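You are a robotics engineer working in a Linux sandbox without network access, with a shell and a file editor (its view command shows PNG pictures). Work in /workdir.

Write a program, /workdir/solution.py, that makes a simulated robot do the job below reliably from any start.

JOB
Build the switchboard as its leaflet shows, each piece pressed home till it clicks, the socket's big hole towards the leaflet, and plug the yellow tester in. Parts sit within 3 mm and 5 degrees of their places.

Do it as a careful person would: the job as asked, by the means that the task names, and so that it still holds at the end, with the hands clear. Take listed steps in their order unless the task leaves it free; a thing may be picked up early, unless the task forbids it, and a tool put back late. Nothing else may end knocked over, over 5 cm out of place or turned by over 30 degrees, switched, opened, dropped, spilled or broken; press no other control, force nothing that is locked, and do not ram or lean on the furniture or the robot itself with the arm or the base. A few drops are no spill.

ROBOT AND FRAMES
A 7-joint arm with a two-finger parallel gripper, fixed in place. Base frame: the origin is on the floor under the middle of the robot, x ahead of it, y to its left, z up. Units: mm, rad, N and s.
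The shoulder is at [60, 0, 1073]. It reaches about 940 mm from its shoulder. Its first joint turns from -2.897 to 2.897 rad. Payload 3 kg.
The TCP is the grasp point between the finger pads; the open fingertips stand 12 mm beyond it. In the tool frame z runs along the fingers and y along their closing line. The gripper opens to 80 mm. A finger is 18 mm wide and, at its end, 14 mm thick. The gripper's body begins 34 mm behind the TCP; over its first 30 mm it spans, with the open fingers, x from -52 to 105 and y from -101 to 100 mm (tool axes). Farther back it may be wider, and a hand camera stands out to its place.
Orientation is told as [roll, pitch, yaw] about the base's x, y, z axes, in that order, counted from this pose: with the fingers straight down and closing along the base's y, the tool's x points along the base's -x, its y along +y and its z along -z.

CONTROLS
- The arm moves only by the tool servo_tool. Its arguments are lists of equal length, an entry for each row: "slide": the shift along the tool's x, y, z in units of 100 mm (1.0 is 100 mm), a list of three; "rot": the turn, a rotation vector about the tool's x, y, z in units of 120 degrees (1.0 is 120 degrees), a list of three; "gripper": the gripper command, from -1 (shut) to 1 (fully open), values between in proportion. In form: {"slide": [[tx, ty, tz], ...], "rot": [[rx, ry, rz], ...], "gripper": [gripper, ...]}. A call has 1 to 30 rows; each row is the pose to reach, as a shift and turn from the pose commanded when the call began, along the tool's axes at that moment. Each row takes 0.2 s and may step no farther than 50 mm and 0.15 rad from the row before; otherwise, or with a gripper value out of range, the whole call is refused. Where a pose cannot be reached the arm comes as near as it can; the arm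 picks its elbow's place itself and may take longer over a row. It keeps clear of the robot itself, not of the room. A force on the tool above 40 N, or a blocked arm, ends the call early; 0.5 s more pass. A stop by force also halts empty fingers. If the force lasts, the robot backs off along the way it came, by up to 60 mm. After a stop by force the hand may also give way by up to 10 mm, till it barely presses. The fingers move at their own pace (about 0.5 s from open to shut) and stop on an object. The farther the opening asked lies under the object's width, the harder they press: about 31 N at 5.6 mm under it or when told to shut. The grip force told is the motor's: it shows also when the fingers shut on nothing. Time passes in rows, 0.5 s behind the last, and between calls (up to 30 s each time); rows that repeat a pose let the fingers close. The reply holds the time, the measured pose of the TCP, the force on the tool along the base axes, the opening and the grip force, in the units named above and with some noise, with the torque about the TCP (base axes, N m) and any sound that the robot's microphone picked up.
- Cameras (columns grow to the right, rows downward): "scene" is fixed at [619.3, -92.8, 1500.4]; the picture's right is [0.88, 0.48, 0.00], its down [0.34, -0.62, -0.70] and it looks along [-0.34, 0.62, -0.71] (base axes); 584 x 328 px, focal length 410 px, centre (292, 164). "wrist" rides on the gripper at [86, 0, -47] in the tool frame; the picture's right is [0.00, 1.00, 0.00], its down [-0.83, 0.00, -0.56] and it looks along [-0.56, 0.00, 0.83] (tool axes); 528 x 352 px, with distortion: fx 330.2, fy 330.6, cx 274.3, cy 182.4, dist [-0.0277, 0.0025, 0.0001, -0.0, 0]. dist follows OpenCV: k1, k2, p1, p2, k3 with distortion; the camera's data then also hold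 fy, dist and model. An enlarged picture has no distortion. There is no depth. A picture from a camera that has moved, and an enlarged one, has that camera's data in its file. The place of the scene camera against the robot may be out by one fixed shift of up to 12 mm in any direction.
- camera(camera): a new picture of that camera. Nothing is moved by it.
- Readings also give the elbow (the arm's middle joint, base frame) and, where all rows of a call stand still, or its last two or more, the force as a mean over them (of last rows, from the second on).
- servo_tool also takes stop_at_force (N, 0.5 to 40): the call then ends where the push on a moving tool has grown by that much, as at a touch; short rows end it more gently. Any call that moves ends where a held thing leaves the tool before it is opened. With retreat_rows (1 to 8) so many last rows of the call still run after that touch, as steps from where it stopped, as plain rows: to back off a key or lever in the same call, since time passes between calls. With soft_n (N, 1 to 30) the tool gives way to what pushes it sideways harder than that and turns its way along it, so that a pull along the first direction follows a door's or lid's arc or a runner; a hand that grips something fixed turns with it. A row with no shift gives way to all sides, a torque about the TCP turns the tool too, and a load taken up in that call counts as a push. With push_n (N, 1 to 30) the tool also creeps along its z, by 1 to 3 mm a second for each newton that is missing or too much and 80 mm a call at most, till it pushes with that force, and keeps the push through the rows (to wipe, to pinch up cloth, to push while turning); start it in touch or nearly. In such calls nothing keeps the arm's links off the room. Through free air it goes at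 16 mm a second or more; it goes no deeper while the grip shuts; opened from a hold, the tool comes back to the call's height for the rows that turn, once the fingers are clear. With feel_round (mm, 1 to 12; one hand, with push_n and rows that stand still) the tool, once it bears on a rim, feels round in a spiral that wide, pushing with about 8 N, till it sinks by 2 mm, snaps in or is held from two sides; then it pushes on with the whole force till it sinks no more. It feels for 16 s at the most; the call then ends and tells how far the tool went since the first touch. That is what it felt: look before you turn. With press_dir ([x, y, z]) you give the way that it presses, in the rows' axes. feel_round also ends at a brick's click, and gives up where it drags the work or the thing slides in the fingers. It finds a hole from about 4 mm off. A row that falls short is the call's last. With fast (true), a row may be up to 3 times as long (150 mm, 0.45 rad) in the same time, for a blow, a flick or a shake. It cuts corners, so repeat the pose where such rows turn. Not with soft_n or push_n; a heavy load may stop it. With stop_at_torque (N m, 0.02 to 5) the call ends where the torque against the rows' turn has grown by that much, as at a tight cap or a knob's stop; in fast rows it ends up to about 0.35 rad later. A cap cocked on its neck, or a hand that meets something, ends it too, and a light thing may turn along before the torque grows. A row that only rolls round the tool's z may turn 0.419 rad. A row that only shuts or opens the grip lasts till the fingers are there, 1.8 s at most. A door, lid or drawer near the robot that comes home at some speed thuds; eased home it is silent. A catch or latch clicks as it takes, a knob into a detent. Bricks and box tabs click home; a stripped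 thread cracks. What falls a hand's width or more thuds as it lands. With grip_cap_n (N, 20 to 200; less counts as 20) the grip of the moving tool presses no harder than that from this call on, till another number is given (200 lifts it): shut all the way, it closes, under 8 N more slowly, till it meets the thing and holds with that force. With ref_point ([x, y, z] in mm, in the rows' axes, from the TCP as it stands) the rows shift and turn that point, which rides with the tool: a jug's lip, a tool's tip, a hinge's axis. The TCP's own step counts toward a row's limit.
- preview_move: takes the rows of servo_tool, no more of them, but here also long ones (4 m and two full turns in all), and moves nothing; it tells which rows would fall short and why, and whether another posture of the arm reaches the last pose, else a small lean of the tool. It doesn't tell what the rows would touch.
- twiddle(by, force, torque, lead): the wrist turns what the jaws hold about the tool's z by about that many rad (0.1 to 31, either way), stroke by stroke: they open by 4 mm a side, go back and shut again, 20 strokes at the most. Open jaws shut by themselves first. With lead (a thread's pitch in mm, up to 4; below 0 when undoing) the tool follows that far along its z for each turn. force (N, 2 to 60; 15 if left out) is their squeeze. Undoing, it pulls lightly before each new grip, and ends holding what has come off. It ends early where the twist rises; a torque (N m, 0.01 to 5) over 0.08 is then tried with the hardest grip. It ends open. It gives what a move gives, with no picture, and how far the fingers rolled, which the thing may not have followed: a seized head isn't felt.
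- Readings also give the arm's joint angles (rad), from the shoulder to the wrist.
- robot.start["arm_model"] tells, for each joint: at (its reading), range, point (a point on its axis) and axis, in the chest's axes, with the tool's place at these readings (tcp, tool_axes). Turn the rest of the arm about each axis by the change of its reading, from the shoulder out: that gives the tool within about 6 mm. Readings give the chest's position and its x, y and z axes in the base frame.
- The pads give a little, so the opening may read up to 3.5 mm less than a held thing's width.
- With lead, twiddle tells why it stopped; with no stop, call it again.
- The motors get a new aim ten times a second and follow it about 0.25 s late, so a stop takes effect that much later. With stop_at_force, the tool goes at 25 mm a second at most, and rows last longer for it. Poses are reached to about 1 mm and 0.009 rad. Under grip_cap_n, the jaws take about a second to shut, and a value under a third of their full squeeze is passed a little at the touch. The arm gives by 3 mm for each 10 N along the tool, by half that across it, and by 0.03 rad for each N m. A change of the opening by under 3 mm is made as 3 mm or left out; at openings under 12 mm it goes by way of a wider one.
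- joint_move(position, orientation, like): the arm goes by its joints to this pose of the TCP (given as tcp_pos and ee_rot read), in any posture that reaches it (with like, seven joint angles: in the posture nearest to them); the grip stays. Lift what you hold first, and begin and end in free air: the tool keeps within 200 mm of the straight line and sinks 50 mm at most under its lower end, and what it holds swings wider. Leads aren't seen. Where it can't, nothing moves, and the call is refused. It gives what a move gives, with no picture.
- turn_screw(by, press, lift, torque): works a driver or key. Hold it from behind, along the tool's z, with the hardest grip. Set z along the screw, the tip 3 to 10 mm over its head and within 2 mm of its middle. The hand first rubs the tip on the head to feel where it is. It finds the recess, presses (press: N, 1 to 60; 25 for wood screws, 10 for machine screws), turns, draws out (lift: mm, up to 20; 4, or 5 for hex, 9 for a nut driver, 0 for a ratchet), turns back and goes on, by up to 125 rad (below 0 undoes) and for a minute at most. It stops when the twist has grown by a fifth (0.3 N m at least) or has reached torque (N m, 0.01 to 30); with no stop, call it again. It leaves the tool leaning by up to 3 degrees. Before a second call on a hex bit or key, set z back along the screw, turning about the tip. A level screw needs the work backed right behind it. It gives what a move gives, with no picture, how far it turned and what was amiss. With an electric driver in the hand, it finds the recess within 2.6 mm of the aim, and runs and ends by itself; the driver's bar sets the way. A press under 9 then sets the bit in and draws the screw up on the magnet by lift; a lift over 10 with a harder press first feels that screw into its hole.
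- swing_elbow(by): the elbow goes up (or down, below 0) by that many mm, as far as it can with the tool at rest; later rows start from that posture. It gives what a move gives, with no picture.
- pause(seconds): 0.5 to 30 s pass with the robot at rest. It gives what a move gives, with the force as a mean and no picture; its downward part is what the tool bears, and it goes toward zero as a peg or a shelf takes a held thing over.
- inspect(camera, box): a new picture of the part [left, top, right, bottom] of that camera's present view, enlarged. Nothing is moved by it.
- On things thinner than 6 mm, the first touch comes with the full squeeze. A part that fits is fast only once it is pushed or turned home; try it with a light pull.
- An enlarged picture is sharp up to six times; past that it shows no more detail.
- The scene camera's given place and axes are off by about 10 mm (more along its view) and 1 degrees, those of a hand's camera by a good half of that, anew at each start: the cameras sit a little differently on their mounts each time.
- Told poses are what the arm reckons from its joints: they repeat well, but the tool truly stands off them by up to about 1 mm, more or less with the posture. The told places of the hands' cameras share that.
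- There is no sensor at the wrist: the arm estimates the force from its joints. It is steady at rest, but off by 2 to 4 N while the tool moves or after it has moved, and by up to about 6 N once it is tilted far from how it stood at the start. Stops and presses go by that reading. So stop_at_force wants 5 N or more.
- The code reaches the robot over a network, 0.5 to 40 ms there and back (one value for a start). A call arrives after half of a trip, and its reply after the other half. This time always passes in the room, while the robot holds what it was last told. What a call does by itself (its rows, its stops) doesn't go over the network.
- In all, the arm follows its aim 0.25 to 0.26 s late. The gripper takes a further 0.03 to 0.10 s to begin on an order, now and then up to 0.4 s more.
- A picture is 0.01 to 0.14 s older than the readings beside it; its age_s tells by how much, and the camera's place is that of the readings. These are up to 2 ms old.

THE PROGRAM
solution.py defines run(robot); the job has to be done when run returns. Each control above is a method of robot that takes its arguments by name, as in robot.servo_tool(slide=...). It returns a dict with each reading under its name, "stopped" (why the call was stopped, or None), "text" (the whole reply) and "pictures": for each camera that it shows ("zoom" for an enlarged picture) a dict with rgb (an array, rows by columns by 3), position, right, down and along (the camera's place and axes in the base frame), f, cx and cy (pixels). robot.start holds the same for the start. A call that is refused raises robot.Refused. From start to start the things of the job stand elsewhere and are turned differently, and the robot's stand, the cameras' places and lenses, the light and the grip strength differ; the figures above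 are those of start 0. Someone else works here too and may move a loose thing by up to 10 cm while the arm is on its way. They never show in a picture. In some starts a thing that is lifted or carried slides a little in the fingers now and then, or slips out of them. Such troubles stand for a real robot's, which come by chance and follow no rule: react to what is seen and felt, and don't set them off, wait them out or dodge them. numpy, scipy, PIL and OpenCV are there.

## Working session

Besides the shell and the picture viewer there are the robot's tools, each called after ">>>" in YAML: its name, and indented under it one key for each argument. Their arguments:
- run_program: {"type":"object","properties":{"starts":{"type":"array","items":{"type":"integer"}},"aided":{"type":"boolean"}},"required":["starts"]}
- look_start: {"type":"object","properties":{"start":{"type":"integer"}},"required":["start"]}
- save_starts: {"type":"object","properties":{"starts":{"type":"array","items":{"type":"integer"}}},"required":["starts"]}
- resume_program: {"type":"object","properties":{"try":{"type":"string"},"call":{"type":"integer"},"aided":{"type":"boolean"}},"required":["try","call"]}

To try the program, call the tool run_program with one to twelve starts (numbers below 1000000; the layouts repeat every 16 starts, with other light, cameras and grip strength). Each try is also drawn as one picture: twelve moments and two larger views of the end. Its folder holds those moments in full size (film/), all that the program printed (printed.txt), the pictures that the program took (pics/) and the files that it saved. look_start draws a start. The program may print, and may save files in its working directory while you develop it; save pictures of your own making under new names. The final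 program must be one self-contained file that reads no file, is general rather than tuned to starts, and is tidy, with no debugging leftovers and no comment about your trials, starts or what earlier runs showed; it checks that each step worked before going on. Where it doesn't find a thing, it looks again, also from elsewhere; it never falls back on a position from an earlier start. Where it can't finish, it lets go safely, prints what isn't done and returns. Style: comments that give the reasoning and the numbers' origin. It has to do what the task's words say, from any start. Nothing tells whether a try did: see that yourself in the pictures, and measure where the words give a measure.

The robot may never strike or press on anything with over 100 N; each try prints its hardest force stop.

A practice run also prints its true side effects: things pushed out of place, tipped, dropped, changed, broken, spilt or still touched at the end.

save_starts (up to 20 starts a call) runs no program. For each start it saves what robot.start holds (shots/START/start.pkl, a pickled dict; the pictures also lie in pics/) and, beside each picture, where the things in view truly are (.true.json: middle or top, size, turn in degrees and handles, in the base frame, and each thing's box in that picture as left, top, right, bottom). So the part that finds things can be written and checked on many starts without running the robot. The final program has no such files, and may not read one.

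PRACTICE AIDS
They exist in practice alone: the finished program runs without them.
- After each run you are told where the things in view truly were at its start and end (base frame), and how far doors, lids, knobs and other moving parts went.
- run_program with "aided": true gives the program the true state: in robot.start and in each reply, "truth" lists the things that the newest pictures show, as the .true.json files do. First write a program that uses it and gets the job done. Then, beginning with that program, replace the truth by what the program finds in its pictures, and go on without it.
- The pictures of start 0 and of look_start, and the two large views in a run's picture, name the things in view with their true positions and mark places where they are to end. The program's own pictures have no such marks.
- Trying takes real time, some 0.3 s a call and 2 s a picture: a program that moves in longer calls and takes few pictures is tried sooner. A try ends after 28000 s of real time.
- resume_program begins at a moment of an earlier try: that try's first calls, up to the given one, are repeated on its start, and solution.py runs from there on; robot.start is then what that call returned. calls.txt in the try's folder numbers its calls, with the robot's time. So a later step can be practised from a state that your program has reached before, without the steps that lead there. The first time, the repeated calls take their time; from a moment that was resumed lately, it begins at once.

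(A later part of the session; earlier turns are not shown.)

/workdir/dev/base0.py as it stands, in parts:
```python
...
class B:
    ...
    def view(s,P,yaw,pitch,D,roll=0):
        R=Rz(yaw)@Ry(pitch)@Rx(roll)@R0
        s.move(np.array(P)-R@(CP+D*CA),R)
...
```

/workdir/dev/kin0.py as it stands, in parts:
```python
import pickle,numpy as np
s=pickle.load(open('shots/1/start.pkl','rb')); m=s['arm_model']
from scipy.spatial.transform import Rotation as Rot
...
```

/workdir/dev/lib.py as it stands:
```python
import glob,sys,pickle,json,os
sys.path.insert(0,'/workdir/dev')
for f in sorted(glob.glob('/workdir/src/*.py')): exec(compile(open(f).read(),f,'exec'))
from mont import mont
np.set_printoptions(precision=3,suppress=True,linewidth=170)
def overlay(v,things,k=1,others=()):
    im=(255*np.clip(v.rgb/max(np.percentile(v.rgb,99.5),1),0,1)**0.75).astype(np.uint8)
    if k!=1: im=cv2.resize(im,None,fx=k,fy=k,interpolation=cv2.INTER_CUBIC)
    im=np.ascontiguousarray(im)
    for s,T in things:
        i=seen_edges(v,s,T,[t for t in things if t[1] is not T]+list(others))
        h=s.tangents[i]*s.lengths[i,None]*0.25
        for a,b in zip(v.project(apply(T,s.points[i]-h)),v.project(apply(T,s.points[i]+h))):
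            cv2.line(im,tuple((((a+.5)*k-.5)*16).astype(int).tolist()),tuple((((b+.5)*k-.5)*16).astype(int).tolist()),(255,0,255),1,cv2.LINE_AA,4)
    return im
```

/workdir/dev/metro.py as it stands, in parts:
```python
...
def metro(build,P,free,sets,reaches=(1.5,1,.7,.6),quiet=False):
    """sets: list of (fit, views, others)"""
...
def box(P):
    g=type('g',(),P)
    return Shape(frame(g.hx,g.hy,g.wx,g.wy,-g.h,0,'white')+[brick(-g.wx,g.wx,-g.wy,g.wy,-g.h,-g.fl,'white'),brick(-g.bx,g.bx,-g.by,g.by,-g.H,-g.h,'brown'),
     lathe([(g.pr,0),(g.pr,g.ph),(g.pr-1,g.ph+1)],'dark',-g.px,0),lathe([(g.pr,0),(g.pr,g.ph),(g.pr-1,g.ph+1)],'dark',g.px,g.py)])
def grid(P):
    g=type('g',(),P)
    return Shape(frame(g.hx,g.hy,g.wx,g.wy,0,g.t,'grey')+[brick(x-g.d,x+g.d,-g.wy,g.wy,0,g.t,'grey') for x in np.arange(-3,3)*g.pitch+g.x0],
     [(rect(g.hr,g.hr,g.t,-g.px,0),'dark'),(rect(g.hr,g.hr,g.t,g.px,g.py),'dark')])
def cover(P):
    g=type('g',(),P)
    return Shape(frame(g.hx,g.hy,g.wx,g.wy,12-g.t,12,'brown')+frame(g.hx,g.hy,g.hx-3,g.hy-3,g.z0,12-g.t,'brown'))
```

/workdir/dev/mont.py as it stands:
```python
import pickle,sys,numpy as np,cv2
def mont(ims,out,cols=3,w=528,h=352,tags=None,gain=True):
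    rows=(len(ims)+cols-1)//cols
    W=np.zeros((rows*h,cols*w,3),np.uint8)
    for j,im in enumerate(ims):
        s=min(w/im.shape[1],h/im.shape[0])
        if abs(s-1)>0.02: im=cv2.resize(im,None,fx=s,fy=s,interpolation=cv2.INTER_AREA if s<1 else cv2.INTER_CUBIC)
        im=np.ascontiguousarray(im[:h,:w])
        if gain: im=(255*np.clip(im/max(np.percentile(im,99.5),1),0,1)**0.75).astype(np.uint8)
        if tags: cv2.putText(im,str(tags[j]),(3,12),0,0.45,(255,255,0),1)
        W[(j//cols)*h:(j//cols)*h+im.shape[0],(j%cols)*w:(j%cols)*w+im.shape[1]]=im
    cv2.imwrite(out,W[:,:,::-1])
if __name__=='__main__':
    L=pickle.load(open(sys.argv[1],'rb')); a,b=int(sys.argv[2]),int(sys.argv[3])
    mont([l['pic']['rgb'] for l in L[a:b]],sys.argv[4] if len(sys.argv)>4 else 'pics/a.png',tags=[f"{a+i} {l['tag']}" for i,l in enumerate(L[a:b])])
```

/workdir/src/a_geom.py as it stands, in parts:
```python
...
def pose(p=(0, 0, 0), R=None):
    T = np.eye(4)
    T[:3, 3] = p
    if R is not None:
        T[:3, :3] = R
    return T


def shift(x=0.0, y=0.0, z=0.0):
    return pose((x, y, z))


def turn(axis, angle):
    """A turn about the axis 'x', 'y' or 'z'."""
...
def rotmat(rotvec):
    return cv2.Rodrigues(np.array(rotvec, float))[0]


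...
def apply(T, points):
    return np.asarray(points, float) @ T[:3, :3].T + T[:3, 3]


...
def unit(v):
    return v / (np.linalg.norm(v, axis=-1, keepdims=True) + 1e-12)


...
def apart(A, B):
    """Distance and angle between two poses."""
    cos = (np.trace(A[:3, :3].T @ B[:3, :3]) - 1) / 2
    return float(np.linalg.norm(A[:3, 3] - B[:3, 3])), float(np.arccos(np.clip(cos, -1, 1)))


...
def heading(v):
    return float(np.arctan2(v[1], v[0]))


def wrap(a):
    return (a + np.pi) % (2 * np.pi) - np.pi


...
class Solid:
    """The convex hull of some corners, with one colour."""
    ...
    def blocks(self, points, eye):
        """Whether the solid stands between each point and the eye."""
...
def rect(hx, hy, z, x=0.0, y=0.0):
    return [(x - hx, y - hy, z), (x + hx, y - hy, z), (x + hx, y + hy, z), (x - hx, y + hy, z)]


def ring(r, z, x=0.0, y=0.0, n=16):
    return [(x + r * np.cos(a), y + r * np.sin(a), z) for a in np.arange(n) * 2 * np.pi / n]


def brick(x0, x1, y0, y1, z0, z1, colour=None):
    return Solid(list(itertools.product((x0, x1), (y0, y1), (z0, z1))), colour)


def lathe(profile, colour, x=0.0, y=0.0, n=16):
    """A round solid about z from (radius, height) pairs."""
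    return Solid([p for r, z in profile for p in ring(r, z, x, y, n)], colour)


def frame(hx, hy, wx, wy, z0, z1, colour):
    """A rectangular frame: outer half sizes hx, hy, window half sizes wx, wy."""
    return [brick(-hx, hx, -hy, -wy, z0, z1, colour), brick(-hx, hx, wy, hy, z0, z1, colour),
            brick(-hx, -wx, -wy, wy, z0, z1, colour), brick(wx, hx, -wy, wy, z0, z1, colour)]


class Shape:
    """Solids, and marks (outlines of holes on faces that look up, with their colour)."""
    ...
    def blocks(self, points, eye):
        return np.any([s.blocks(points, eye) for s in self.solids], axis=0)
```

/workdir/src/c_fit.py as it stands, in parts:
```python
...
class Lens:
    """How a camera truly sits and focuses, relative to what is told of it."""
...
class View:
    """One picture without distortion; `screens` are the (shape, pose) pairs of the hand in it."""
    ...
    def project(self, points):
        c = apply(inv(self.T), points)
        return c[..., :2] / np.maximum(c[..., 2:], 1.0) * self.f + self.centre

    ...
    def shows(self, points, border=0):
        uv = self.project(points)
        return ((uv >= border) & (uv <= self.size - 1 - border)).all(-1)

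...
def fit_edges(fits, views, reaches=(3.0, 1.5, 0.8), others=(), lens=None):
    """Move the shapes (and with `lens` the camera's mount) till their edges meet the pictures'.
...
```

```bash
cd /workdir; cat >> dev/metro.py <<'E'
def module(P):
    g=type('g',(),P)
    S=[Solid(rect(g.bx-g.cx,g.by-g.cy,0)+rect(g.bx,g.by,g.ch)+rect(g.bx,g.by,g.zb),'dark'),brick(-g.hx,g.hx,-g.hy,g.hy,g.zb,g.zt,'white')]
    M=[]
    if 'rx' in P:
        mid=[(-g.rx,0,g.zt),(g.rx,0,g.zt),(-g.rx,0,g.zm),(g.rx,0,g.zm)]
        S+=[Solid(mid+[(s*g.rx,-g.ry,z) for s in(-1,1) for z in(g.zt,g.z1)],'white'),Solid(mid+[(s*g.rx,g.ry,z) for s in(-1,1) for z in(g.zt,g.z2)],'white')]
    if 'r' in P: S+=[lathe([(g.r,g.zt),(g.r,g.zr-.8),(g.r-.8,g.zr)],'white')]
    if 're' in P: M=[(ring(g.re,g.zt,0,g.ye),'dark'),(ring(g.rl,g.zt,g.xl,g.yl),'dark'),(ring(g.rl,g.zt,-g.xl,g.yl),'dark')]
    return Shape(S,M,step=2)
def tester(P):
    g=type('g',(),P)
    pin=lambda r,l,x,y: lathe([(r-.9,-l),(r,-l+1.2),(r,0)],'yellow',x,y,12)
    return Shape([lathe([(g.r-1,0),(g.r,1),(g.r,g.h-g.c),(g.r-g.cr,g.h)],'yellow',n=32),pin(g.re,g.le,0,g.ye),pin(g.rl,g.ll,g.xl,g.yl),pin(g.rl,g.ll,-g.xl,g.yl)]+
        [lathe([(g.lr,g.h),(g.lr,g.h+g.lh)],'red',x,g.ly,12) for x in(-g.lx,0,g.lx)],step=2)
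def search(shape,mk,views,angles,spread,reaches=(4,2,1)):
    out=[]
    for a in angles:
        f=Fit(shape,mk(a),spread); fit_edges([f],views,reaches); out.append((f.support,a,f))
    out.sort(key=lambda x:-x[0]); print([(round(float(s),2),a) for s,a,_ in out[:4]]); return out[0][2]
E
cat > dev/cal2.py <<'E'
from metro import *
L=pickle.load(open('runs/007_start6/log.pkl','rb'))
lens=Lens(); lens.error=pickle.load(open('dev/cal7.pkl','rb'))[0]
V=[View(l['pic'],lens) for l in L]
L4=pickle.load(open('runs/004_start1/log.pkl','rb')); l4=Lens(); W=[View(l['pic'],l4) for l in L4]
PB=dict(hx=119,hy=42,wx=96,wy=38,h=39,fl=33,H=49,bx=135,by=54,pr=2.9,ph=3.3,px=106,py=20)
PG=dict(hx=119,hy=42,wx=90,wy=21.2,t=6,d=1.2,pitch=22.8,x0=0,hr=3.5,px=106,py=20)
PC=dict(hx=123,hy=46,wx=93,wy=23.5,t=6,z0=0)
l4.error[2]=-8
fb=Fit(box(PB),shift(670,95,769)@turn('z',deg(-90)),(3,3,3,.001,.001,.01)); fg=Fit(grid(PG),shift(673,321,734)@turn('z',deg(4)),(1,1,1,.001,.001,.01))
fit_edges([fb,fg],[W[i] for i in (1,2,4,5,7,8,10,11)],(8,6,4,2,1,.7),lens=l4); print(l4.error,fb.T[:3,3],fb.support,fg.support)
fc=Fit(cover(PC),shift(637,-170,723)@turn('z',deg(2)));fit_edges([fc],W[13:15],(6,3,1)); metro(cover,PC,list(PC),[(fc,W[13:15],[])]); print(fc.T)
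base=dict(bx=10,by=21,cx=1.5,cy=1.5,ch=2,zb=23,zt=31,hx=11.1,hy=22.5)
def lying(c,h): return lambda a: shift(*c)@turn('z',deg(a))@turn('y',deg(86))@shift(z=-h/2)
def up(c): return lambda a: shift(c[0],c[1],720)@turn('z',deg(a))
sp=(5,5,3,.2,.2,.5)
out=[]
P={**base,**dict(rx=8.5,ry=17.5,zm=33,z1=34,z2=35)}; s=module(P)
S=[(search(s,lying((490,120,731),35),V[32:35],(135,-45),sp),V[32:35],[]),(search(s,up((840,251)),V[20:23],(-75,105),sp),V[20:23],[]),(search(s,lying((468,31,731),35),W[15:17],(10,190),sp),W[15:17],[]),(search(s,lying((497,113,731),35),W[21:23],(140,-40),sp),W[21:23],[])]
for x in S: metro(module,P,[k for k in P if k!='zt'],[x]); out+=[overlay(v,[(x[0].shape,x[0].T)]) for v in x[1][:2]]; print(x[0].T[:3,2:].T)
P={**base,**dict(r=5,zr=34)}; s=module(P)
x=(search(s,lying((485,227,731),34),V[35:38],(-97,83),sp),V[35:38],[]); metro(module,P,[k for k in P if k!='zt'],[x]); out+=[overlay(v,[(x[0].shape,x[0].T)]) for v in x[1][:1]]
x=(search(s,lying((574,63,731),34),W[23:25],(83,-97),sp),W[23:25],[]); metro(module,P,[k for k in P if k!='zt'],[x]); out+=[overlay(v,[(x[0].shape,x[0].T)]) for v in x[1][:1]]
P={**base,**dict(r=7,zr=34)}; s=module(P)
x=(search(s,up((843,207)),V[23:26],(-87,),sp),V[23:26],[]); metro(module,P,[k for k in P if k!='zt'],[x]); out+=[overlay(v,[(x[0].shape,x[0].T)]) for v in x[1][:1]]
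P={**base,**dict(bx=21.4,hx=22.5,re=3.7,ye=12,rl=2.8,xl=9.5,yl=-10)}; s=module(P)
x=(search(s,up((555,245)),V[29:32],(0,90,180,270),sp),V[29:32],[]); metro(module,P,[k for k in P if k!='zt'],[x]); out+=[overlay(v,[(x[0].shape,x[0].T)]) for v in x[1][:2]]; print(x[0].T)
P=dict(r=21,h=27,c=2,cr=2.5,re=3.5,le=20.6,ye=12,rl=2.5,ll=16,xl=9.5,yl=-10,lr=2.7,lh=1.4,lx=9.5,ly=9); s=tester(P)
x=(search(s,lambda a:shift(801,137,743)@turn('z',deg(a)),V[26:29],(-82,98),sp),V[26:29],[(Shape([brick(-24,24,-24,24,0,23)]),shift(801,137,720))])
y=(search(s,lambda a:shift(586,17,741)@turn('z',deg(65))@turn('y',deg(90))@turn('z',deg(a))@shift(z=-4),W[25:27],range(0,360,20),sp),W[25:27],[])
metro(tester,P,list(P),[x,y],(2,1.5,1,.7)); out+=[overlay(x[1][0],[(x[0].shape,x[0].T)]),overlay(y[1][0],[(y[0].shape,y[0].T)])]; print(x[0].T,y[0].T)
mont(out,'pics/a.png',gain=False,cols=4,w=440,h=293)
E
python3 dev/cal2.py
```

```text
[-1.991  0.091 -8.783  0.005  0.001  0.009 -0.002] [670.565  95.072 770.044] 0.6198875294002733 0.828518327251504
{'hx': 122.73, 'hy': 45.81, 'wx': 92.68, 'wy': 23.56, 't': 7.11, 'z0': 0.0} [0.79]
[[   1.      -0.031   -0.006  637.758]
 [   0.03     0.995   -0.092 -170.09 ]
 [   0.009    0.091    0.996  722.366]
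 [   0.       0.       0.       1.   ]]
[(0.57, -45), (0.4, 135)]
[(0.64, -75), (0.63, 105)]
[(0.58, 190), (0.3, 10)]
[(0.59, -40), (0.37, 140)]
{'bx': 10.51, 'by': 20.59, 'cx': 2.45, 'cy': 1.43, 'ch': 2.15, 'zb': 22.31, 'zt': 31.0, 'hx': 10.91, 'hy': 22.32, 'rx': 8.23, 'ry': 16.97, 'zm': 33.02, 'z1': 35.19, 'z2': 35.06} [0.74]
[[  0.705  -0.702   0.101]
 [477.746 131.567 729.114]]
{'bx': 9.73, 'by': 20.73, 'cx': 1.5, 'cy': 1.5, 'ch': 2.53, 'zb': 23.17, 'zt': 31.0, 'hx': 11.22, 'hy': 22.6, 'rx': 8.85, 'ry': 17.14, 'zm': 34.09, 'z1': 34.28, 'z2': 35.37} [0.73]
[[ -0.007  -0.003   1.   ]
 [840.253 250.953 719.519]]
{'bx': 10.04, 'by': 20.86, 'cx': 1.98, 'cy': -0.1, 'ch': 1.88, 'zb': 22.11, 'zt': 31.0, 'hx': 11.14, 'hy': 22.58, 'rx': 8.71, 'ry': 17.11, 'zm': 32.84, 'z1': 34.93, 'z2': 35.14} [0.74]
[[ -0.985  -0.158   0.067]
 [486.888  33.159 729.013]]
{'bx': 9.58, 'by': 20.87, 'cx': 1.79, 'cy': 1.87, 'ch': 2.07, 'zb': 23.23, 'zt': 31.0, 'hx': 11.25, 'hy': 22.66, 'rx': 8.27, 'ry': 17.15, 'zm': 33.19, 'z1': 33.94, 'z2': 34.96} [0.62]
[[  0.763  -0.64    0.088]
 [484.211 124.907 729.28 ]]
[(0.63, 83), (0.35, -97)]
{'bx': 9.48, 'by': 20.8, 'cx': 1.45, 'cy': 0.78, 'ch': 2.47, 'zb': 22.93, 'zt': 31.0, 'hx': 10.96, 'hy': 22.44, 'r': 5.05, 'zr': 34.46} [0.74]
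[(0.57, -97), (0.38, 83)]
{'bx': 9.64, 'by': 20.77, 'cx': 2.44, 'cy': 2.43, 'ch': 1.89, 'zb': 22.67, 'zt': 31.0, 'hx': 10.95, 'hy': 22.51, 'r': 5.97, 'zr': 34.22} [0.65]
[(0.65, -87)]
{'bx': 9.65, 'by': 20.81, 'cx': 1.5, 'cy': 1.5, 'ch': 2.14, 'zb': 22.89, 'zt': 31.0, 'hx': 11.17, 'hy': 22.6, 'r': 7.42, 'zr': 34.8} [0.72]
[(0.8, 0), (0.68, 90), (0.68, 270), (0.66, 180)]
{'bx': 21.14, 'by': 20.53, 'cx': 1.5, 'cy': 1.5, 'ch': 1.66, 'zb': 22.08, 'zt': 31.0, 'hx': 22.56, 'hy': 22.56, 're': 3.78, 'ye': 12.5, 'rl': 2.8, 'xl': 9.54, 'yl': -9.73} [0.93]
[[  1.      0.001   0.002 554.041]
 [ -0.001   1.     -0.001 245.091]
 [ -0.002   0.001   1.    720.244]
 [  0.      0.      0.      1.   ]]
[(0.44, -82), (0.42, 98)]
[(0.5, 40), (0.48, 20), (0.48, 140), (0.47, 260)]
{'r': 21.57, 'h': 28.04, 'c': 3.05, 'cr': 3.01, 're': 3.31, 'le': 20.15, 'ye': 12.06, 'rl': 2.24, 'll': 14.73, 'xl': 9.56, 'yl': -9.59, 'lr': 2.48, 'lh': 0.59, 'lx': 9.92, 'ly': 7.63} [0.77, 0.67]
[[  0.145   0.989   0.001 800.502]
 [ -0.989   0.145   0.003 136.502]
 [  0.003  -0.001   1.    743.27 ]
 [  0.      0.      0.      1.   ]] [[ -0.641  -0.644   0.418 585.235]
 [  0.296   0.295   0.908  12.716]
 [ -0.708   0.706   0.002 741.716]
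 [  0.      0.      0.      1.   ]]
```

View /workdir/pics/a.png

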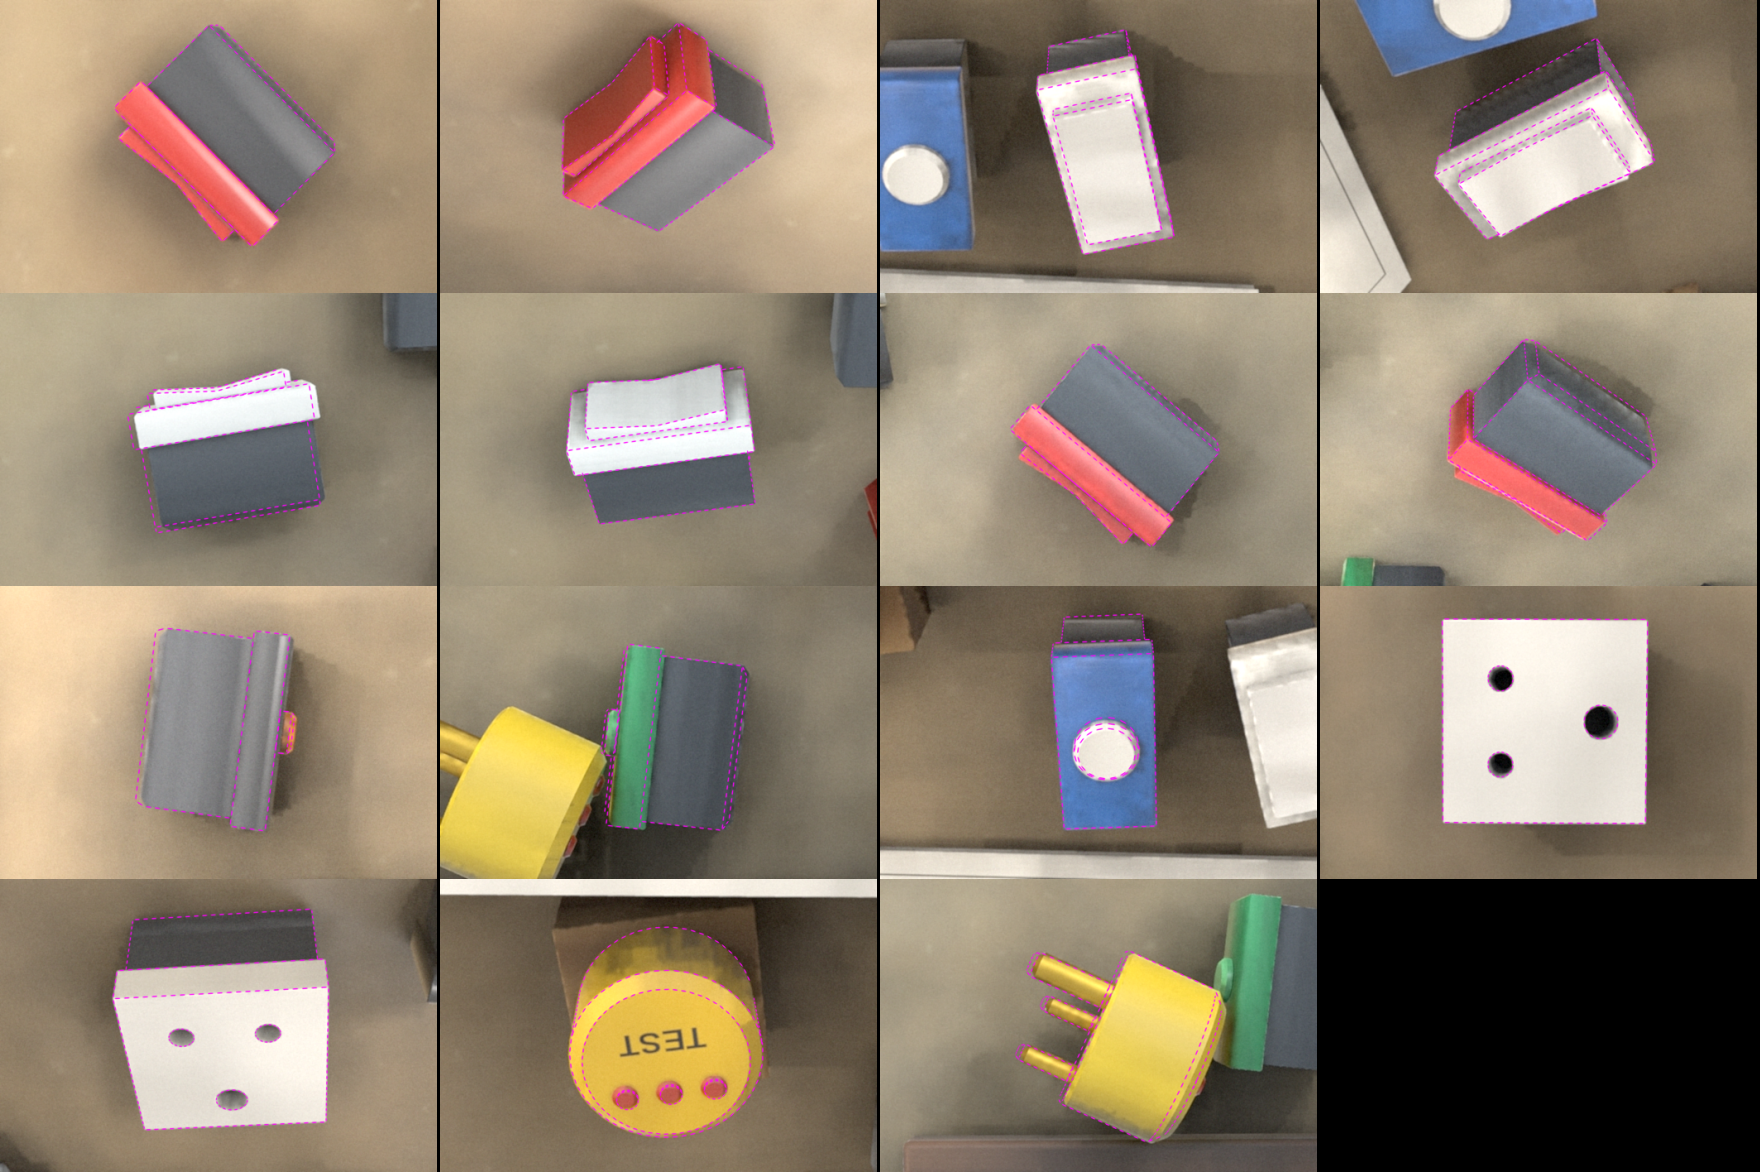

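```bash
cd /workdir; cat > src/b_shapes.py <<'E'
# ======================================================================
# The kit. Sizes were measured in calibrated close-ups, to about 0.3 mm.
# In the board's frame the origin is the middle of the box's rim, x runs
# from the light switches to the socket and y points at the leaflet.
# ======================================================================
BOX_HEIGHT = 49.5               # the rim above the table
PITCH = 22.8                    # from one window of the grid to the next
GRID_TOP = 6.0
FLANGE = (22.7, 31.0)           # a module's face plate: lower and upper side above its foot
PEGS = ((-106.0, 0.0), (106.0, 20.0))
# The socket's holes and the tester's pins: x, y, radius and length of the pin.
PINS = ((0.0, 12.5, 3.5, 20.6), (9.53, -9.72, 2.5, 15.9), (-9.53, -9.72, 2.5, 15.9))
TESTER_RADIUS, TESTER_TOP = 21.0, 28.0

BOX = Shape(frame(119, 42, 96, 38, -39, 0, 'white')
            + [brick(-96, 96, -38, 38, -39, -33, 'white'),
               brick(-135, 135, -54, 54, -BOX_HEIGHT, -39, 'brown')]
            + [lathe([(2.9, 0), (2.9, 3.2), (1.9, 4.3)], 'dark', x, y) for x, y in PEGS])
GRID = Shape(frame(119, 42, 90, 21.2, 0, GRID_TOP, 'grey')
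             + [brick(x - 1.2, x + 1.2, -21.2, 21.2, 0, GRID_TOP, 'grey') for x in PITCH * np.arange(-3, 3)],
             [(rect(3.5, 3.5, GRID_TOP, x, y), 'dark') for x, y in PEGS])
COVER = Shape(frame(123, 46, 92.8, 23.5, 6, 12, 'brown') + frame(123, 46, 120, 43, 0, 6, 'brown'))
TESTER = Shape([lathe([(20, 0), (TESTER_RADIUS, 1), (TESTER_RADIUS, 25), (18, TESTER_TOP)], 'yellow', n=32)]
               + [lathe([(r - 0.9, -length), (r, 1.2 - length), (r, 0)], 'yellow', x, y, 12)
                  for x, y, r, length in PINS]
               + [lathe([(2.5, TESTER_TOP), (2.5, TESTER_TOP + 0.8)], 'red', x, 8, 12) for x in (-10, 0, 10)],
               step=2)
PIN_BLOCK = Shape([brick(-24, 24, -24, 24, 0, 23, 'wood')],
                  [(ring(r + 0.8, 23, x, y), 'dark') for x, y, r, _ in PINS])


def module(half_width, colour, extras=(), marks=()):
    """A dark body with a chamfered foot under a face plate that is 45 mm long."""
    x, y = half_width - 1.35, 20.8
    body = Solid(rect(x - 2, y - 2, 0) + rect(x, y, 2.2) + rect(x, y, FLANGE[0]), 'dark')
    plate = brick(-half_width, half_width, -22.5, 22.5, *FLANGE, colour)
    return Shape([body, plate, *extras], marks, step=2)


def rocker(colour):
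    """Two wedges; the higher one points at the leaflet."""
    return [Solid([(x, v, z) for x in (-8.5, 8.5) for v, z in ((0, 31), (0, 33), (y, 31), (y, top))], colour)
            for y, top in ((-17, 34.0), (17, 35.1))]


def button(radius, colour):
    return [lathe([(radius, 31), (radius, 33.4), (radius - 0.8, 34.2)], colour)]


SWITCH = module(11.1, 'white', rocker('white'))
BELL = module(11.1, 'blue', button(7.3, 'white'))
BREAKER = module(11.1, 'dark', button(5, 'orange'))
LAMP = module(11.1, 'green', button(6, 'green'))
POWER = module(11.1, 'red', rocker('red'))
SOCKET = module(22.5, 'white', marks=[(ring(r + 0.35, 31, x, y), 'dark') for x, y, r, _ in PINS])

E
cat > src/e_arm.py <<'E'
# ======================================================================
# The arm's kinematics and bulk
# ======================================================================
DOWN = np.diag([-1.0, 1.0, -1.0, 1.0])      # the tool's axes at roll = pitch = yaw = 0
TIP = 12.0                                  # the fingertips beyond the TCP
PAD = 3.0                                   # the pads' middle beyond the TCP


def tool_pose(reading):
    return pose(reading['tcp_pos'], Rotation.from_euler('xyz', reading['ee_rot']).as_matrix()) @ DOWN


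def turns(axis, angles):
    """Rotation matrices for an array of angles."""
    i, j = {'y': (2, 0), 'z': (0, 1)}[axis]
    R = np.zeros(np.shape(angles) + (3, 3)) + np.eye(3)
    R[..., i, i] = R[..., j, j] = np.cos(angles)
    R[..., j, i] = np.sin(angles)
    R[..., i, j] = -R[..., j, i]
    return R


class Arm:
    """Joints turn about z, y, z, y, z, y, z of the upright arm; lengths come from arm_model."""
    AXES = 'zyzyzyz'
    # Balls (x, y, z, radius) round the elbow, the forearm with its bulge, and the wrist.
    BALLS = {3: [(0, 0, 0, 90), (-82, 0, 90, 70)],
             4: [(0, 0, -230, 65), (0, 60, -160, 45), (0, 85, -90, 45), (0, 70, 0, 65)],
             5: [(0, 0, 0, 62), (-88, 0, 15, 55), (-88, 0, -40, 58)]}

    def __init__(self, start):
        model = start['arm_model']
        points, axes = np.array(model['point'] + [model['tcp']], float), np.array(model['axis'], float)
        for i in range(6, -1, -1):          # turn every joint back to zero, from the hand inwards
            R = rotmat(-unit(axes[i]) * model['at'][i])
            points[i + 1:] = (points[i + 1:] - points[i]) @ R.T + points[i]
        self.shoulder = points[0] + start['chest position']
        self.links = np.diff(points, axis=0) * [1, 0, 1]
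        self.upper = points[3] - points[1]
        self.fore = points[5] - points[3]
        self.hand = points[7] - points[5]
        self.limits = np.array(model['range'], float)

    def frames(self, q):
        """The seven links' frames and the tool's."""
        T, frames = pose(self.shoulder), []
        for axis, angle, link in zip(self.AXES, q, self.links):
            frames.append(T @ turn(axis, angle))
            T = frames[-1] @ pose(link)
        return frames + [T]

    def balls(self, q):
        frames = self.frames(q)
        return np.array([[*apply(frames[k], b[:3]), b[3]] for k, balls in self.BALLS.items() for b in balls])

    def postures(self, T):
        """Joint angles that reach the tool pose, in closed form for a sweep of the last joint."""
        q7 = np.tile(np.arange(*self.limits[6], 0.025), 2)
        branch = np.repeat([1, -1], len(q7) // 2)
        R6 = T[:3, :3] @ turns('z', -q7)
        reach = T[:3, 3] - R6 @ self.hand - self.shoulder
        a, b = np.linalg.norm(self.upper), np.linalg.norm(self.fore)
        stretched = np.arctan2(self.upper[0], self.upper[2]) - np.arctan2(self.fore[0], self.fore[2])
        with np.errstate(invalid='ignore'):
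            q4 = stretched + np.arccos(((reach ** 2).sum(1) - a * a - b * b) / (2 * a * b))
            v4 = turns('y', -q4) @ self.upper + self.fore
            v6 = np.einsum('nji,nj->ni', R6, reach)
            q6 = wrap(branch * np.arccos(v4[:, 2] / np.hypot(v6[:, 0], v6[:, 2])) - np.arctan2(v6[:, 0], v6[:, 2]))
            u = np.einsum('nij,nj->ni', turns('y', q6), v6)
            q5 = wrap(np.arctan2(0, v4[:, 0]) - np.arctan2(u[:, 1], u[:, 0]))
            R3 = R6 @ turns('y', -q6) @ turns('z', -q5) @ turns('y', -q4)
            q1, q3 = np.arctan2(R3[:, 1, 2], R3[:, 0, 2]), np.arctan2(R3[:, 2, 1], -R3[:, 2, 0])
            q2 = np.arccos(np.clip(R3[:, 2, 2], -1, 1))
            q = np.vstack([np.column_stack([q1, q2, q3, q4, q5, q6, q7]),
                           np.column_stack([wrap(q1 + np.pi), -q2, wrap(q3 + np.pi), q4, q5, q6, q7])])
            # Keep 0.12 rad from the stops, and the elbow bent enough for a sound force reading.
            ok = ((q > self.limits[:, 0] + 0.12) & (q < self.limits[:, 1] - 0.12)).all(1)
            return q[ok & (q[:, 3] > stretched + 0.25) & (np.abs(q[:, 2]) < 1.4)]

    def strain(self, q):
        """How awkward postures are: elbow aside, forearm rolled, near a stop or stretched."""
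        room = np.minimum(q - self.limits[:, 0], self.limits[:, 1] - q)
        return (q[..., 2] ** 2 + 0.15 * q[..., 4] ** 2 + 8 * (np.maximum(0.45 - room, 0) ** 2).sum(-1)
                + 4 * np.maximum(1.1 - q[..., 3], 0) ** 2)

E
cat > dev/t_ik.py <<'E'
from lib import *
import time
for i in (0,1,3):
    s=pickle.load(open(f'shots/{i}/start.pkl','rb')); A=Arm(s); T=tool_pose(s)
    print(A.shoulder,A.upper,A.fore,A.hand,apart(A.frames(s['joint angles'])[-1],T))
    t=time.time(); Q=A.postures(T); print(time.time()-t,len(Q)); q=Q[A.strain(Q).argmin()]; print(q,s['joint angles'],apart(A.frames(q)[-1],T))
E
python3 dev/t_ik.py
```

```text
[  60.1    0.  1072.9] [ 82.52    0.058 316.013] [-82.535   0.001 383.935] [-88.041  -0.078 207.027] (0.11008132913518928, 0.001531170853043698)
0.0006816387176513672 43
[ 1.53  -0.414  0.307  2.578  0.148  0.965  1.727] [1.299, -0.456, 0.529, 2.574, 0.271, 0.984, 1.63] (0.061066354055730014, 0.0)
[  60.2   -0.1 1073.1] [ 82.477   0.006 315.966] [-82.506  -0.071 384.018] [-87.972   0.072 206.997] (0.3796739036690082, 0.00106395623640112)
0.0005409717559814453 75
[ 0.36  -0.359 -0.013  2.63  -0.004  0.87   0.352] [0.314, -0.358, 0.033, 2.63, 0.017, 0.869, 0.335] (0.05437502857530939, 0.0)
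[  59.9    0.  1073.2] [ 82.5    -0.008 316.044] [-82.506   0.016 384.039] [-88.017   0.069 206.943] (0.19962635596127337, 0.002277496337831875)
0.0005207061767578125 62
[-1.451 -0.306  0.039  2.418  0.014  1.03  -1.423] [-1.377, -0.305, -0.031, 2.417, -0.012, 1.031, -1.401] (0.07365024058838941, 0.0)
```

>>> save_starts:
  starts: [16,17,18,19,20,21,22,23,24,25,26,27,28,29,30,31,32,33,34,35]

```text
shots/16: start.pkl, pics/000_scene.true.json, pics/000_wrist.true.json
shots/17: start.pkl, pics/000_scene.true.json, pics/000_wrist.true.json
shots/18: start.pkl, pics/000_scene.true.json, pics/000_wrist.true.json
shots/19: start.pkl, pics/000_scene.true.json, pics/000_wrist.true.json
shots/20: start.pkl, pics/000_scene.true.json, pics/000_wrist.true.json
shots/21: start.pkl, pics/000_scene.true.json, pics/000_wrist.true.json
shots/22: start.pkl, pics/000_scene.true.json, pics/000_wrist.true.json
shots/23: start.pkl, pics/000_scene.true.json, pics/000_wrist.true.json
shots/24: start.pkl, pics/000_scene.true.json, pics/000_wrist.true.json
shots/25: start.pkl, pics/000_scene.true.json, pics/000_wrist.true.json
shots/26: start.pkl, pics/000_scene.true.json, pics/000_wrist.true.json
shots/27: start.pkl, pics/000_scene.true.json, pics/000_wrist.true.json
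shots/28: start.pkl, pics/000_scene.true.json, pics/000_wrist.true.json
shots/29: start.pkl, pics/000_scene.true.json, pics/000_wrist.true.json
shots/30: start.pkl, pics/000_scene.true.json, pics/000_wrist.true.json
shots/31: start.pkl, pics/000_scene.true.json, pics/000_wrist.true.json
shots/32: start.pkl, pics/000_scene.true.json, pics/000_wrist.true.json
shots/33: start.pkl, pics/000_scene.true.json, pics/000_wrist.true.json
shots/34: start.pkl, pics/000_scene.true.json, pics/000_wrist.true.json
shots/35: start.pkl, pics/000_scene.true.json, pics/000_wrist.true.json
```

>>> save_starts:
  starts: [36,37,38,39,40,41,42,43,44,45,46,47,48,49,50,51,52,53,54,55]

```text
shots/36: start.pkl, pics/000_scene.true.json, pics/000_wrist.true.json
shots/37: start.pkl, pics/000_scene.true.json, pics/000_wrist.true.json
shots/38: start.pkl, pics/000_scene.true.json, pics/000_wrist.true.json
shots/39: start.pkl, pics/000_scene.true.json, pics/000_wrist.true.json
shots/40: start.pkl, pics/000_scene.true.json, pics/000_wrist.true.json
shots/41: start.pkl, pics/000_scene.true.json, pics/000_wrist.true.json
shots/42: start.pkl, pics/000_scene.true.json, pics/000_wrist.true.json
shots/43: start.pkl, pics/000_scene.true.json, pics/000_wrist.true.json
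shots/44: start.pkl, pics/000_scene.true.json, pics/000_wrist.true.json
shots/45: start.pkl, pics/000_scene.true.json, pics/000_wrist.true.json
shots/46: start.pkl, pics/000_scene.true.json, pics/000_wrist.true.json
shots/47: start.pkl, pics/000_scene.true.json, pics/000_wrist.true.json
shots/48: start.pkl, pics/000_scene.true.json, pics/000_wrist.true.json
shots/49: start.pkl, pics/000_scene.true.json, pics/000_wrist.true.json
shots/50: start.pkl, pics/000_scene.true.json, pics/000_wrist.true.json
shots/51: start.pkl, pics/000_scene.true.json, pics/000_wrist.true.json
shots/52: start.pkl, pics/000_scene.true.json, pics/000_wrist.true.json
shots/53: start.pkl, pics/000_scene.true.json, pics/000_wrist.true.json
shots/54: start.pkl, pics/000_scene.true.json, pics/000_wrist.true.json
shots/55: start.pkl, pics/000_scene.true.json, pics/000_wrist.true.json
```

```bash
cd /workdir; cat > src/d0_box.py <<'E'
# ======================================================================
# Finding the box, with no colour calibration yet
# ======================================================================
def level_map(view, image, T, xs, ys):
    """The image (one of the view's size) laid onto the plane z = 0 of T, and where it has data."""
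    points = apply(T, np.stack([*np.meshgrid(xs, ys), np.zeros((len(ys), len(xs)))], -1))
    uv = view.project(points).astype(np.float32)
    return (cv2.remap(image, uv[..., 0], uv[..., 1], cv2.INTER_LINEAR, borderMode=cv2.BORDER_REPLICATE),
            view.shows(points))


def whiteness(rgb):
    """High on the bright, neutral box; low on the warm, darker table, whatever the colour cast."""
    log = np.log(rgb + 8)
    return (log[..., 2] - log[..., 0] + 0.4 * log[..., 1]).astype(np.float32)


def box_guesses(view, table_z, centre, half, count):
    """Places where a white patch of the box's size has table on all four sides."""
    cell, found = 5.0, []
    xs = np.arange(-half, half, cell)
    white = whiteness(view.smooth)
    for yaw in deg(np.arange(0, 180, 6)):
        T = pose((*centre[:2], table_z + BOX_HEIGHT / 2)) @ turn('z', yaw)
        flat, valid = level_map(view, white, T, xs, xs)
        inner, side, end = (cv2.blur(flat, size) for size in ((44, 14), (44, 4), (4, 14)))
        around = np.sort([np.roll(side, 17, 0), np.roll(side, -17, 0),
                          np.roll(end, 32, 1), np.roll(end, -32, 1)], axis=0)
        patchy = np.sqrt(np.maximum(cv2.blur(flat ** 2, (44, 14)) - inner ** 2, 0))
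        score = inner - around[2:].mean(0) - 0.5 * patchy
        score[cv2.blur(valid.astype(np.float32), (48, 16)) < 0.7] = -1
        peaks = (score == cv2.dilate(score, np.ones((15, 15)))) & (score > 0)
        for i, j in zip(*np.nonzero(peaks)):
            found.append((score[i, j], T @ shift(xs[j], xs[i], BOX_HEIGHT / 2)))
    guesses = []
    for _, T in sorted(found, key=lambda f: -f[0]):
        if len(guesses) < count and all(apart(T, other)[0] > 60 for other in guesses):
            guesses.append(T)
    return guesses


def box_contrast(view, T):
    """How much whiter the box's rim and floor are than its wooden base, all round."""
    white, contrasts = whiteness(view.smooth), []
    line = np.linspace(-1, 1, 9)[:, None]
    for along, rim, base in (((110, 0, 0), (0, 30, 0), (0, 50, -39)), ((0, 35, 0), (108, 0, 0), (129, 0, -39))):
        for sign in (1, -1):
            mirror = np.array([sign, sign, 1])
            spots = [line * along + mirror * rim, line * along + mirror * base * [1, 1, 1]]
            if BOX.blocks(spots[1] + UP, apply(inv(T), view.eye)).mean() > 0.5:
                spots[1] = line * along + mirror * (np.array(rim) * [1.18, 1.7, 0])
            shown = view.shows(apply(T, spots[0])) & view.shows(apply(T, spots[1]))
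            if shown.sum() > 2:
                u, v = (view.project(apply(T, np.array(spots)[:, shown])) + 0.5).astype(int).transpose(2, 0, 1)
                contrasts.append(np.median(white[v[0], u[0]] - white[v[1], u[1]]))
    return float(np.sort(contrasts)[1]) if len(contrasts) >= 3 else 0.0


def find_box(view, table_z, centre, half, count=5):
    """The best fit of the box within `half` mm of the centre, or None."""
    best, best_score = None, 0.0
    for T in box_guesses(view, table_z, centre, half, count):
        if T[:2, 1] @ T[:2, 3] < 0:         # the leaflet stands on the side away from the robot
            T = T @ turn('z', np.pi)
        for x, y in ((0, 0), (-12, 0), (12, 0), (0, -9), (0, 9)):
            fit = Fit(BOX, T @ shift(x, y), (30, 30, 8, 0.01, 0.01, 0.2))
            fit_edges([fit], [view], (12, 6, 3, 2), others=())
            score = fit.support * min(box_contrast(view, fit.T) / 0.4, 1)
            if score > best_score:
                best, best_score = fit, score
    return best, best_score

E
cat > dev/t_box.py <<'E'
from lib import *
import time
out=[];tags=[]
for i in range(56):
    s=pickle.load(open(f'shots/{i}/start.pkl','rb')); v=View(s['pictures']['scene'],Lens())
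    t=time.time(); f,sc=find_box(v,720,(400,0),1100)
    print(i,i%16,f.T[:3,3].round(),round(np.degrees(heading(f.T[:3,0])),1),round(f.support,2),round(box_contrast(v,f.T),2),round(time.time()-t,1),len(v.rgb))
    out.append(overlay(v,[(BOX,f.T)]));tags.append(i)
mont(out[16:],'pics/a.png',cols=5,w=380,h=213,tags=tags[16:],gain=False)
E
python3 dev/t_box.py | sort -k2,2n -s
```

```text
0 0 [394. 615. 777.] -44.3 0.53 0.72 1.8 328
16 0 [412. 624. 761.] -44.7 0.5 0.86 2.0 328
32 0 [427. 609. 771.] -45.1 0.44 0.7 2.0 328
48 0 [403. 600. 766.] -45.2 0.49 0.71 1.9 328
1 1 [685. 140. 761.] -98.1 0.2 0.12 1.8 328
17 1 [ 237. 1080.  768.] 75.3 0.12 0.26 1.8 328
33 1 [708. 108. 776.] -95.8 0.21 0.36 1.9 328
49 1 [701. 101. 769.] -94.9 0.16 0.12 1.7 328
2 2 [743. 156. 780.] -91.4 0.33 0.43 1.7 328
18 2 [666. 126. 767.] -52.1 0.16 0.21 1.9 328
34 2 [728. 170. 767.] -95.2 0.19 0.33 1.9 328
50 2 [719. 170. 772.] -92.3 0.22 0.67 1.8 328
3 3 [ 670. -404.  771.] -144.1 0.19 0.43 1.7 328
19 3 [ 651. -363.  771.] -155.0 0.16 0.1 1.8 328
35 3 [1216.  880.  770.] -105.7 0.11 0.22 2.0 328
51 3 [ 659. -352.  768.] -139.4 0.22 0.31 1.7 328
4 4 [682. 181. 774.] -89.9 0.47 0.65 1.8 328
20 4 [662. 211. 770.] -90.4 0.37 0.2 1.9 328
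36 4 [672. 158. 767.] -60.7 0.13 0.12 1.9 328
52 4 [685. 195. 776.] -89.6 0.39 0.31 1.8 328
5 5 [485. 609. 763.] -50.8 0.23 0.55 1.9 328
21 5 [469. 635. 762.] -50.7 0.18 0.54 1.9 328
37 5 [332. 508. 770.] -69.2 0.21 0.29 1.9 328
53 5 [ 800. -327.  769.] -53.1 0.08 0.41 1.7 328
6 6 [806. 242. 770.] -8.5 0.14 0.4 1.9 328
22 6 [722. 141. 766.] -100.9 0.18 0.43 1.8 328
38 6 [712. 115. 775.] -73.9 0.18 0.21 1.8 328
54 6 [732. 165. 767.] -100.7 0.18 0.57 1.9 328
7 7 [672. 302. 775.] -92.8 0.25 0.63 1.8 328
23 7 [707. 294. 773.] -99.2 0.2 0.16 1.8 328
39 7 [677. 295. 774.] -89.6 0.35 0.5 1.9 328
55 7 [665. 272. 767.] -83.9 0.16 0.14 1.9 328
8 8 [717. 314. 762.] -89.2 0.32 0.48 1.8 328
24 8 [730. 311. 767.] -100.5 0.21 0.44 1.7 328
40 8 [748. 312. 766.] -101.6 0.2 0.37 1.9 328
9 9 [736.  97. 779.] -90.3 0.54 0.69 1.9 328
25 9 [725.  86. 780.] -91.3 0.57 0.64 1.7 328
41 9 [739.  90. 793.] -90.0 0.5 0.75 1.7 328
10 10 [763.  87. 768.] -99.2 0.18 0.36 1.9 328
26 10 [779. 155. 774.] -90.2 0.49 0.62 1.8 328
42 10 [762. 165. 771.] -80.8 0.18 0.4 1.8 328
11 11 [492. 556. 777.] -41.1 0.24 0.67 1.9 328
27 11 [485. 525. 769.] -42.7 0.3 0.77 1.8 328
43 11 [493. 544. 775.] -40.6 0.23 0.69 1.9 328
12 12 [679. 269. 776.] -90.4 0.36 0.53 1.8 328
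28 12 [679. 240. 769.] -90.9 0.58 0.71 1.8 328
44 12 [681. 279. 774.] -91.4 0.41 0.45 1.8 328
13 13 [621. 476. 768.] -66.0 0.15 0.1 1.8 328
29 13 [680. 299. 770.] -94.3 0.21 0.64 1.8 328
45 13 [694. 279. 778.] -90.2 0.48 0.69 1.8 328
14 14 [ 502. -499.  772.] -74.2 0.16 0.17 1.9 328
30 14 [-338.  913.  769.] -30.6 0.12 0.32 1.7 328
46 14 [640. 235. 770.] -61.9 0.09 0.07 1.8 328
15 15 [349. 657. 764.] -40.2 0.22 0.49 1.8 328
31 15 [399. 635. 768.] -59.1 0.14 0.41 1.8 328
47 15 [461. 630. 773.] -68.4 0.16 0.11 1.9 328
```

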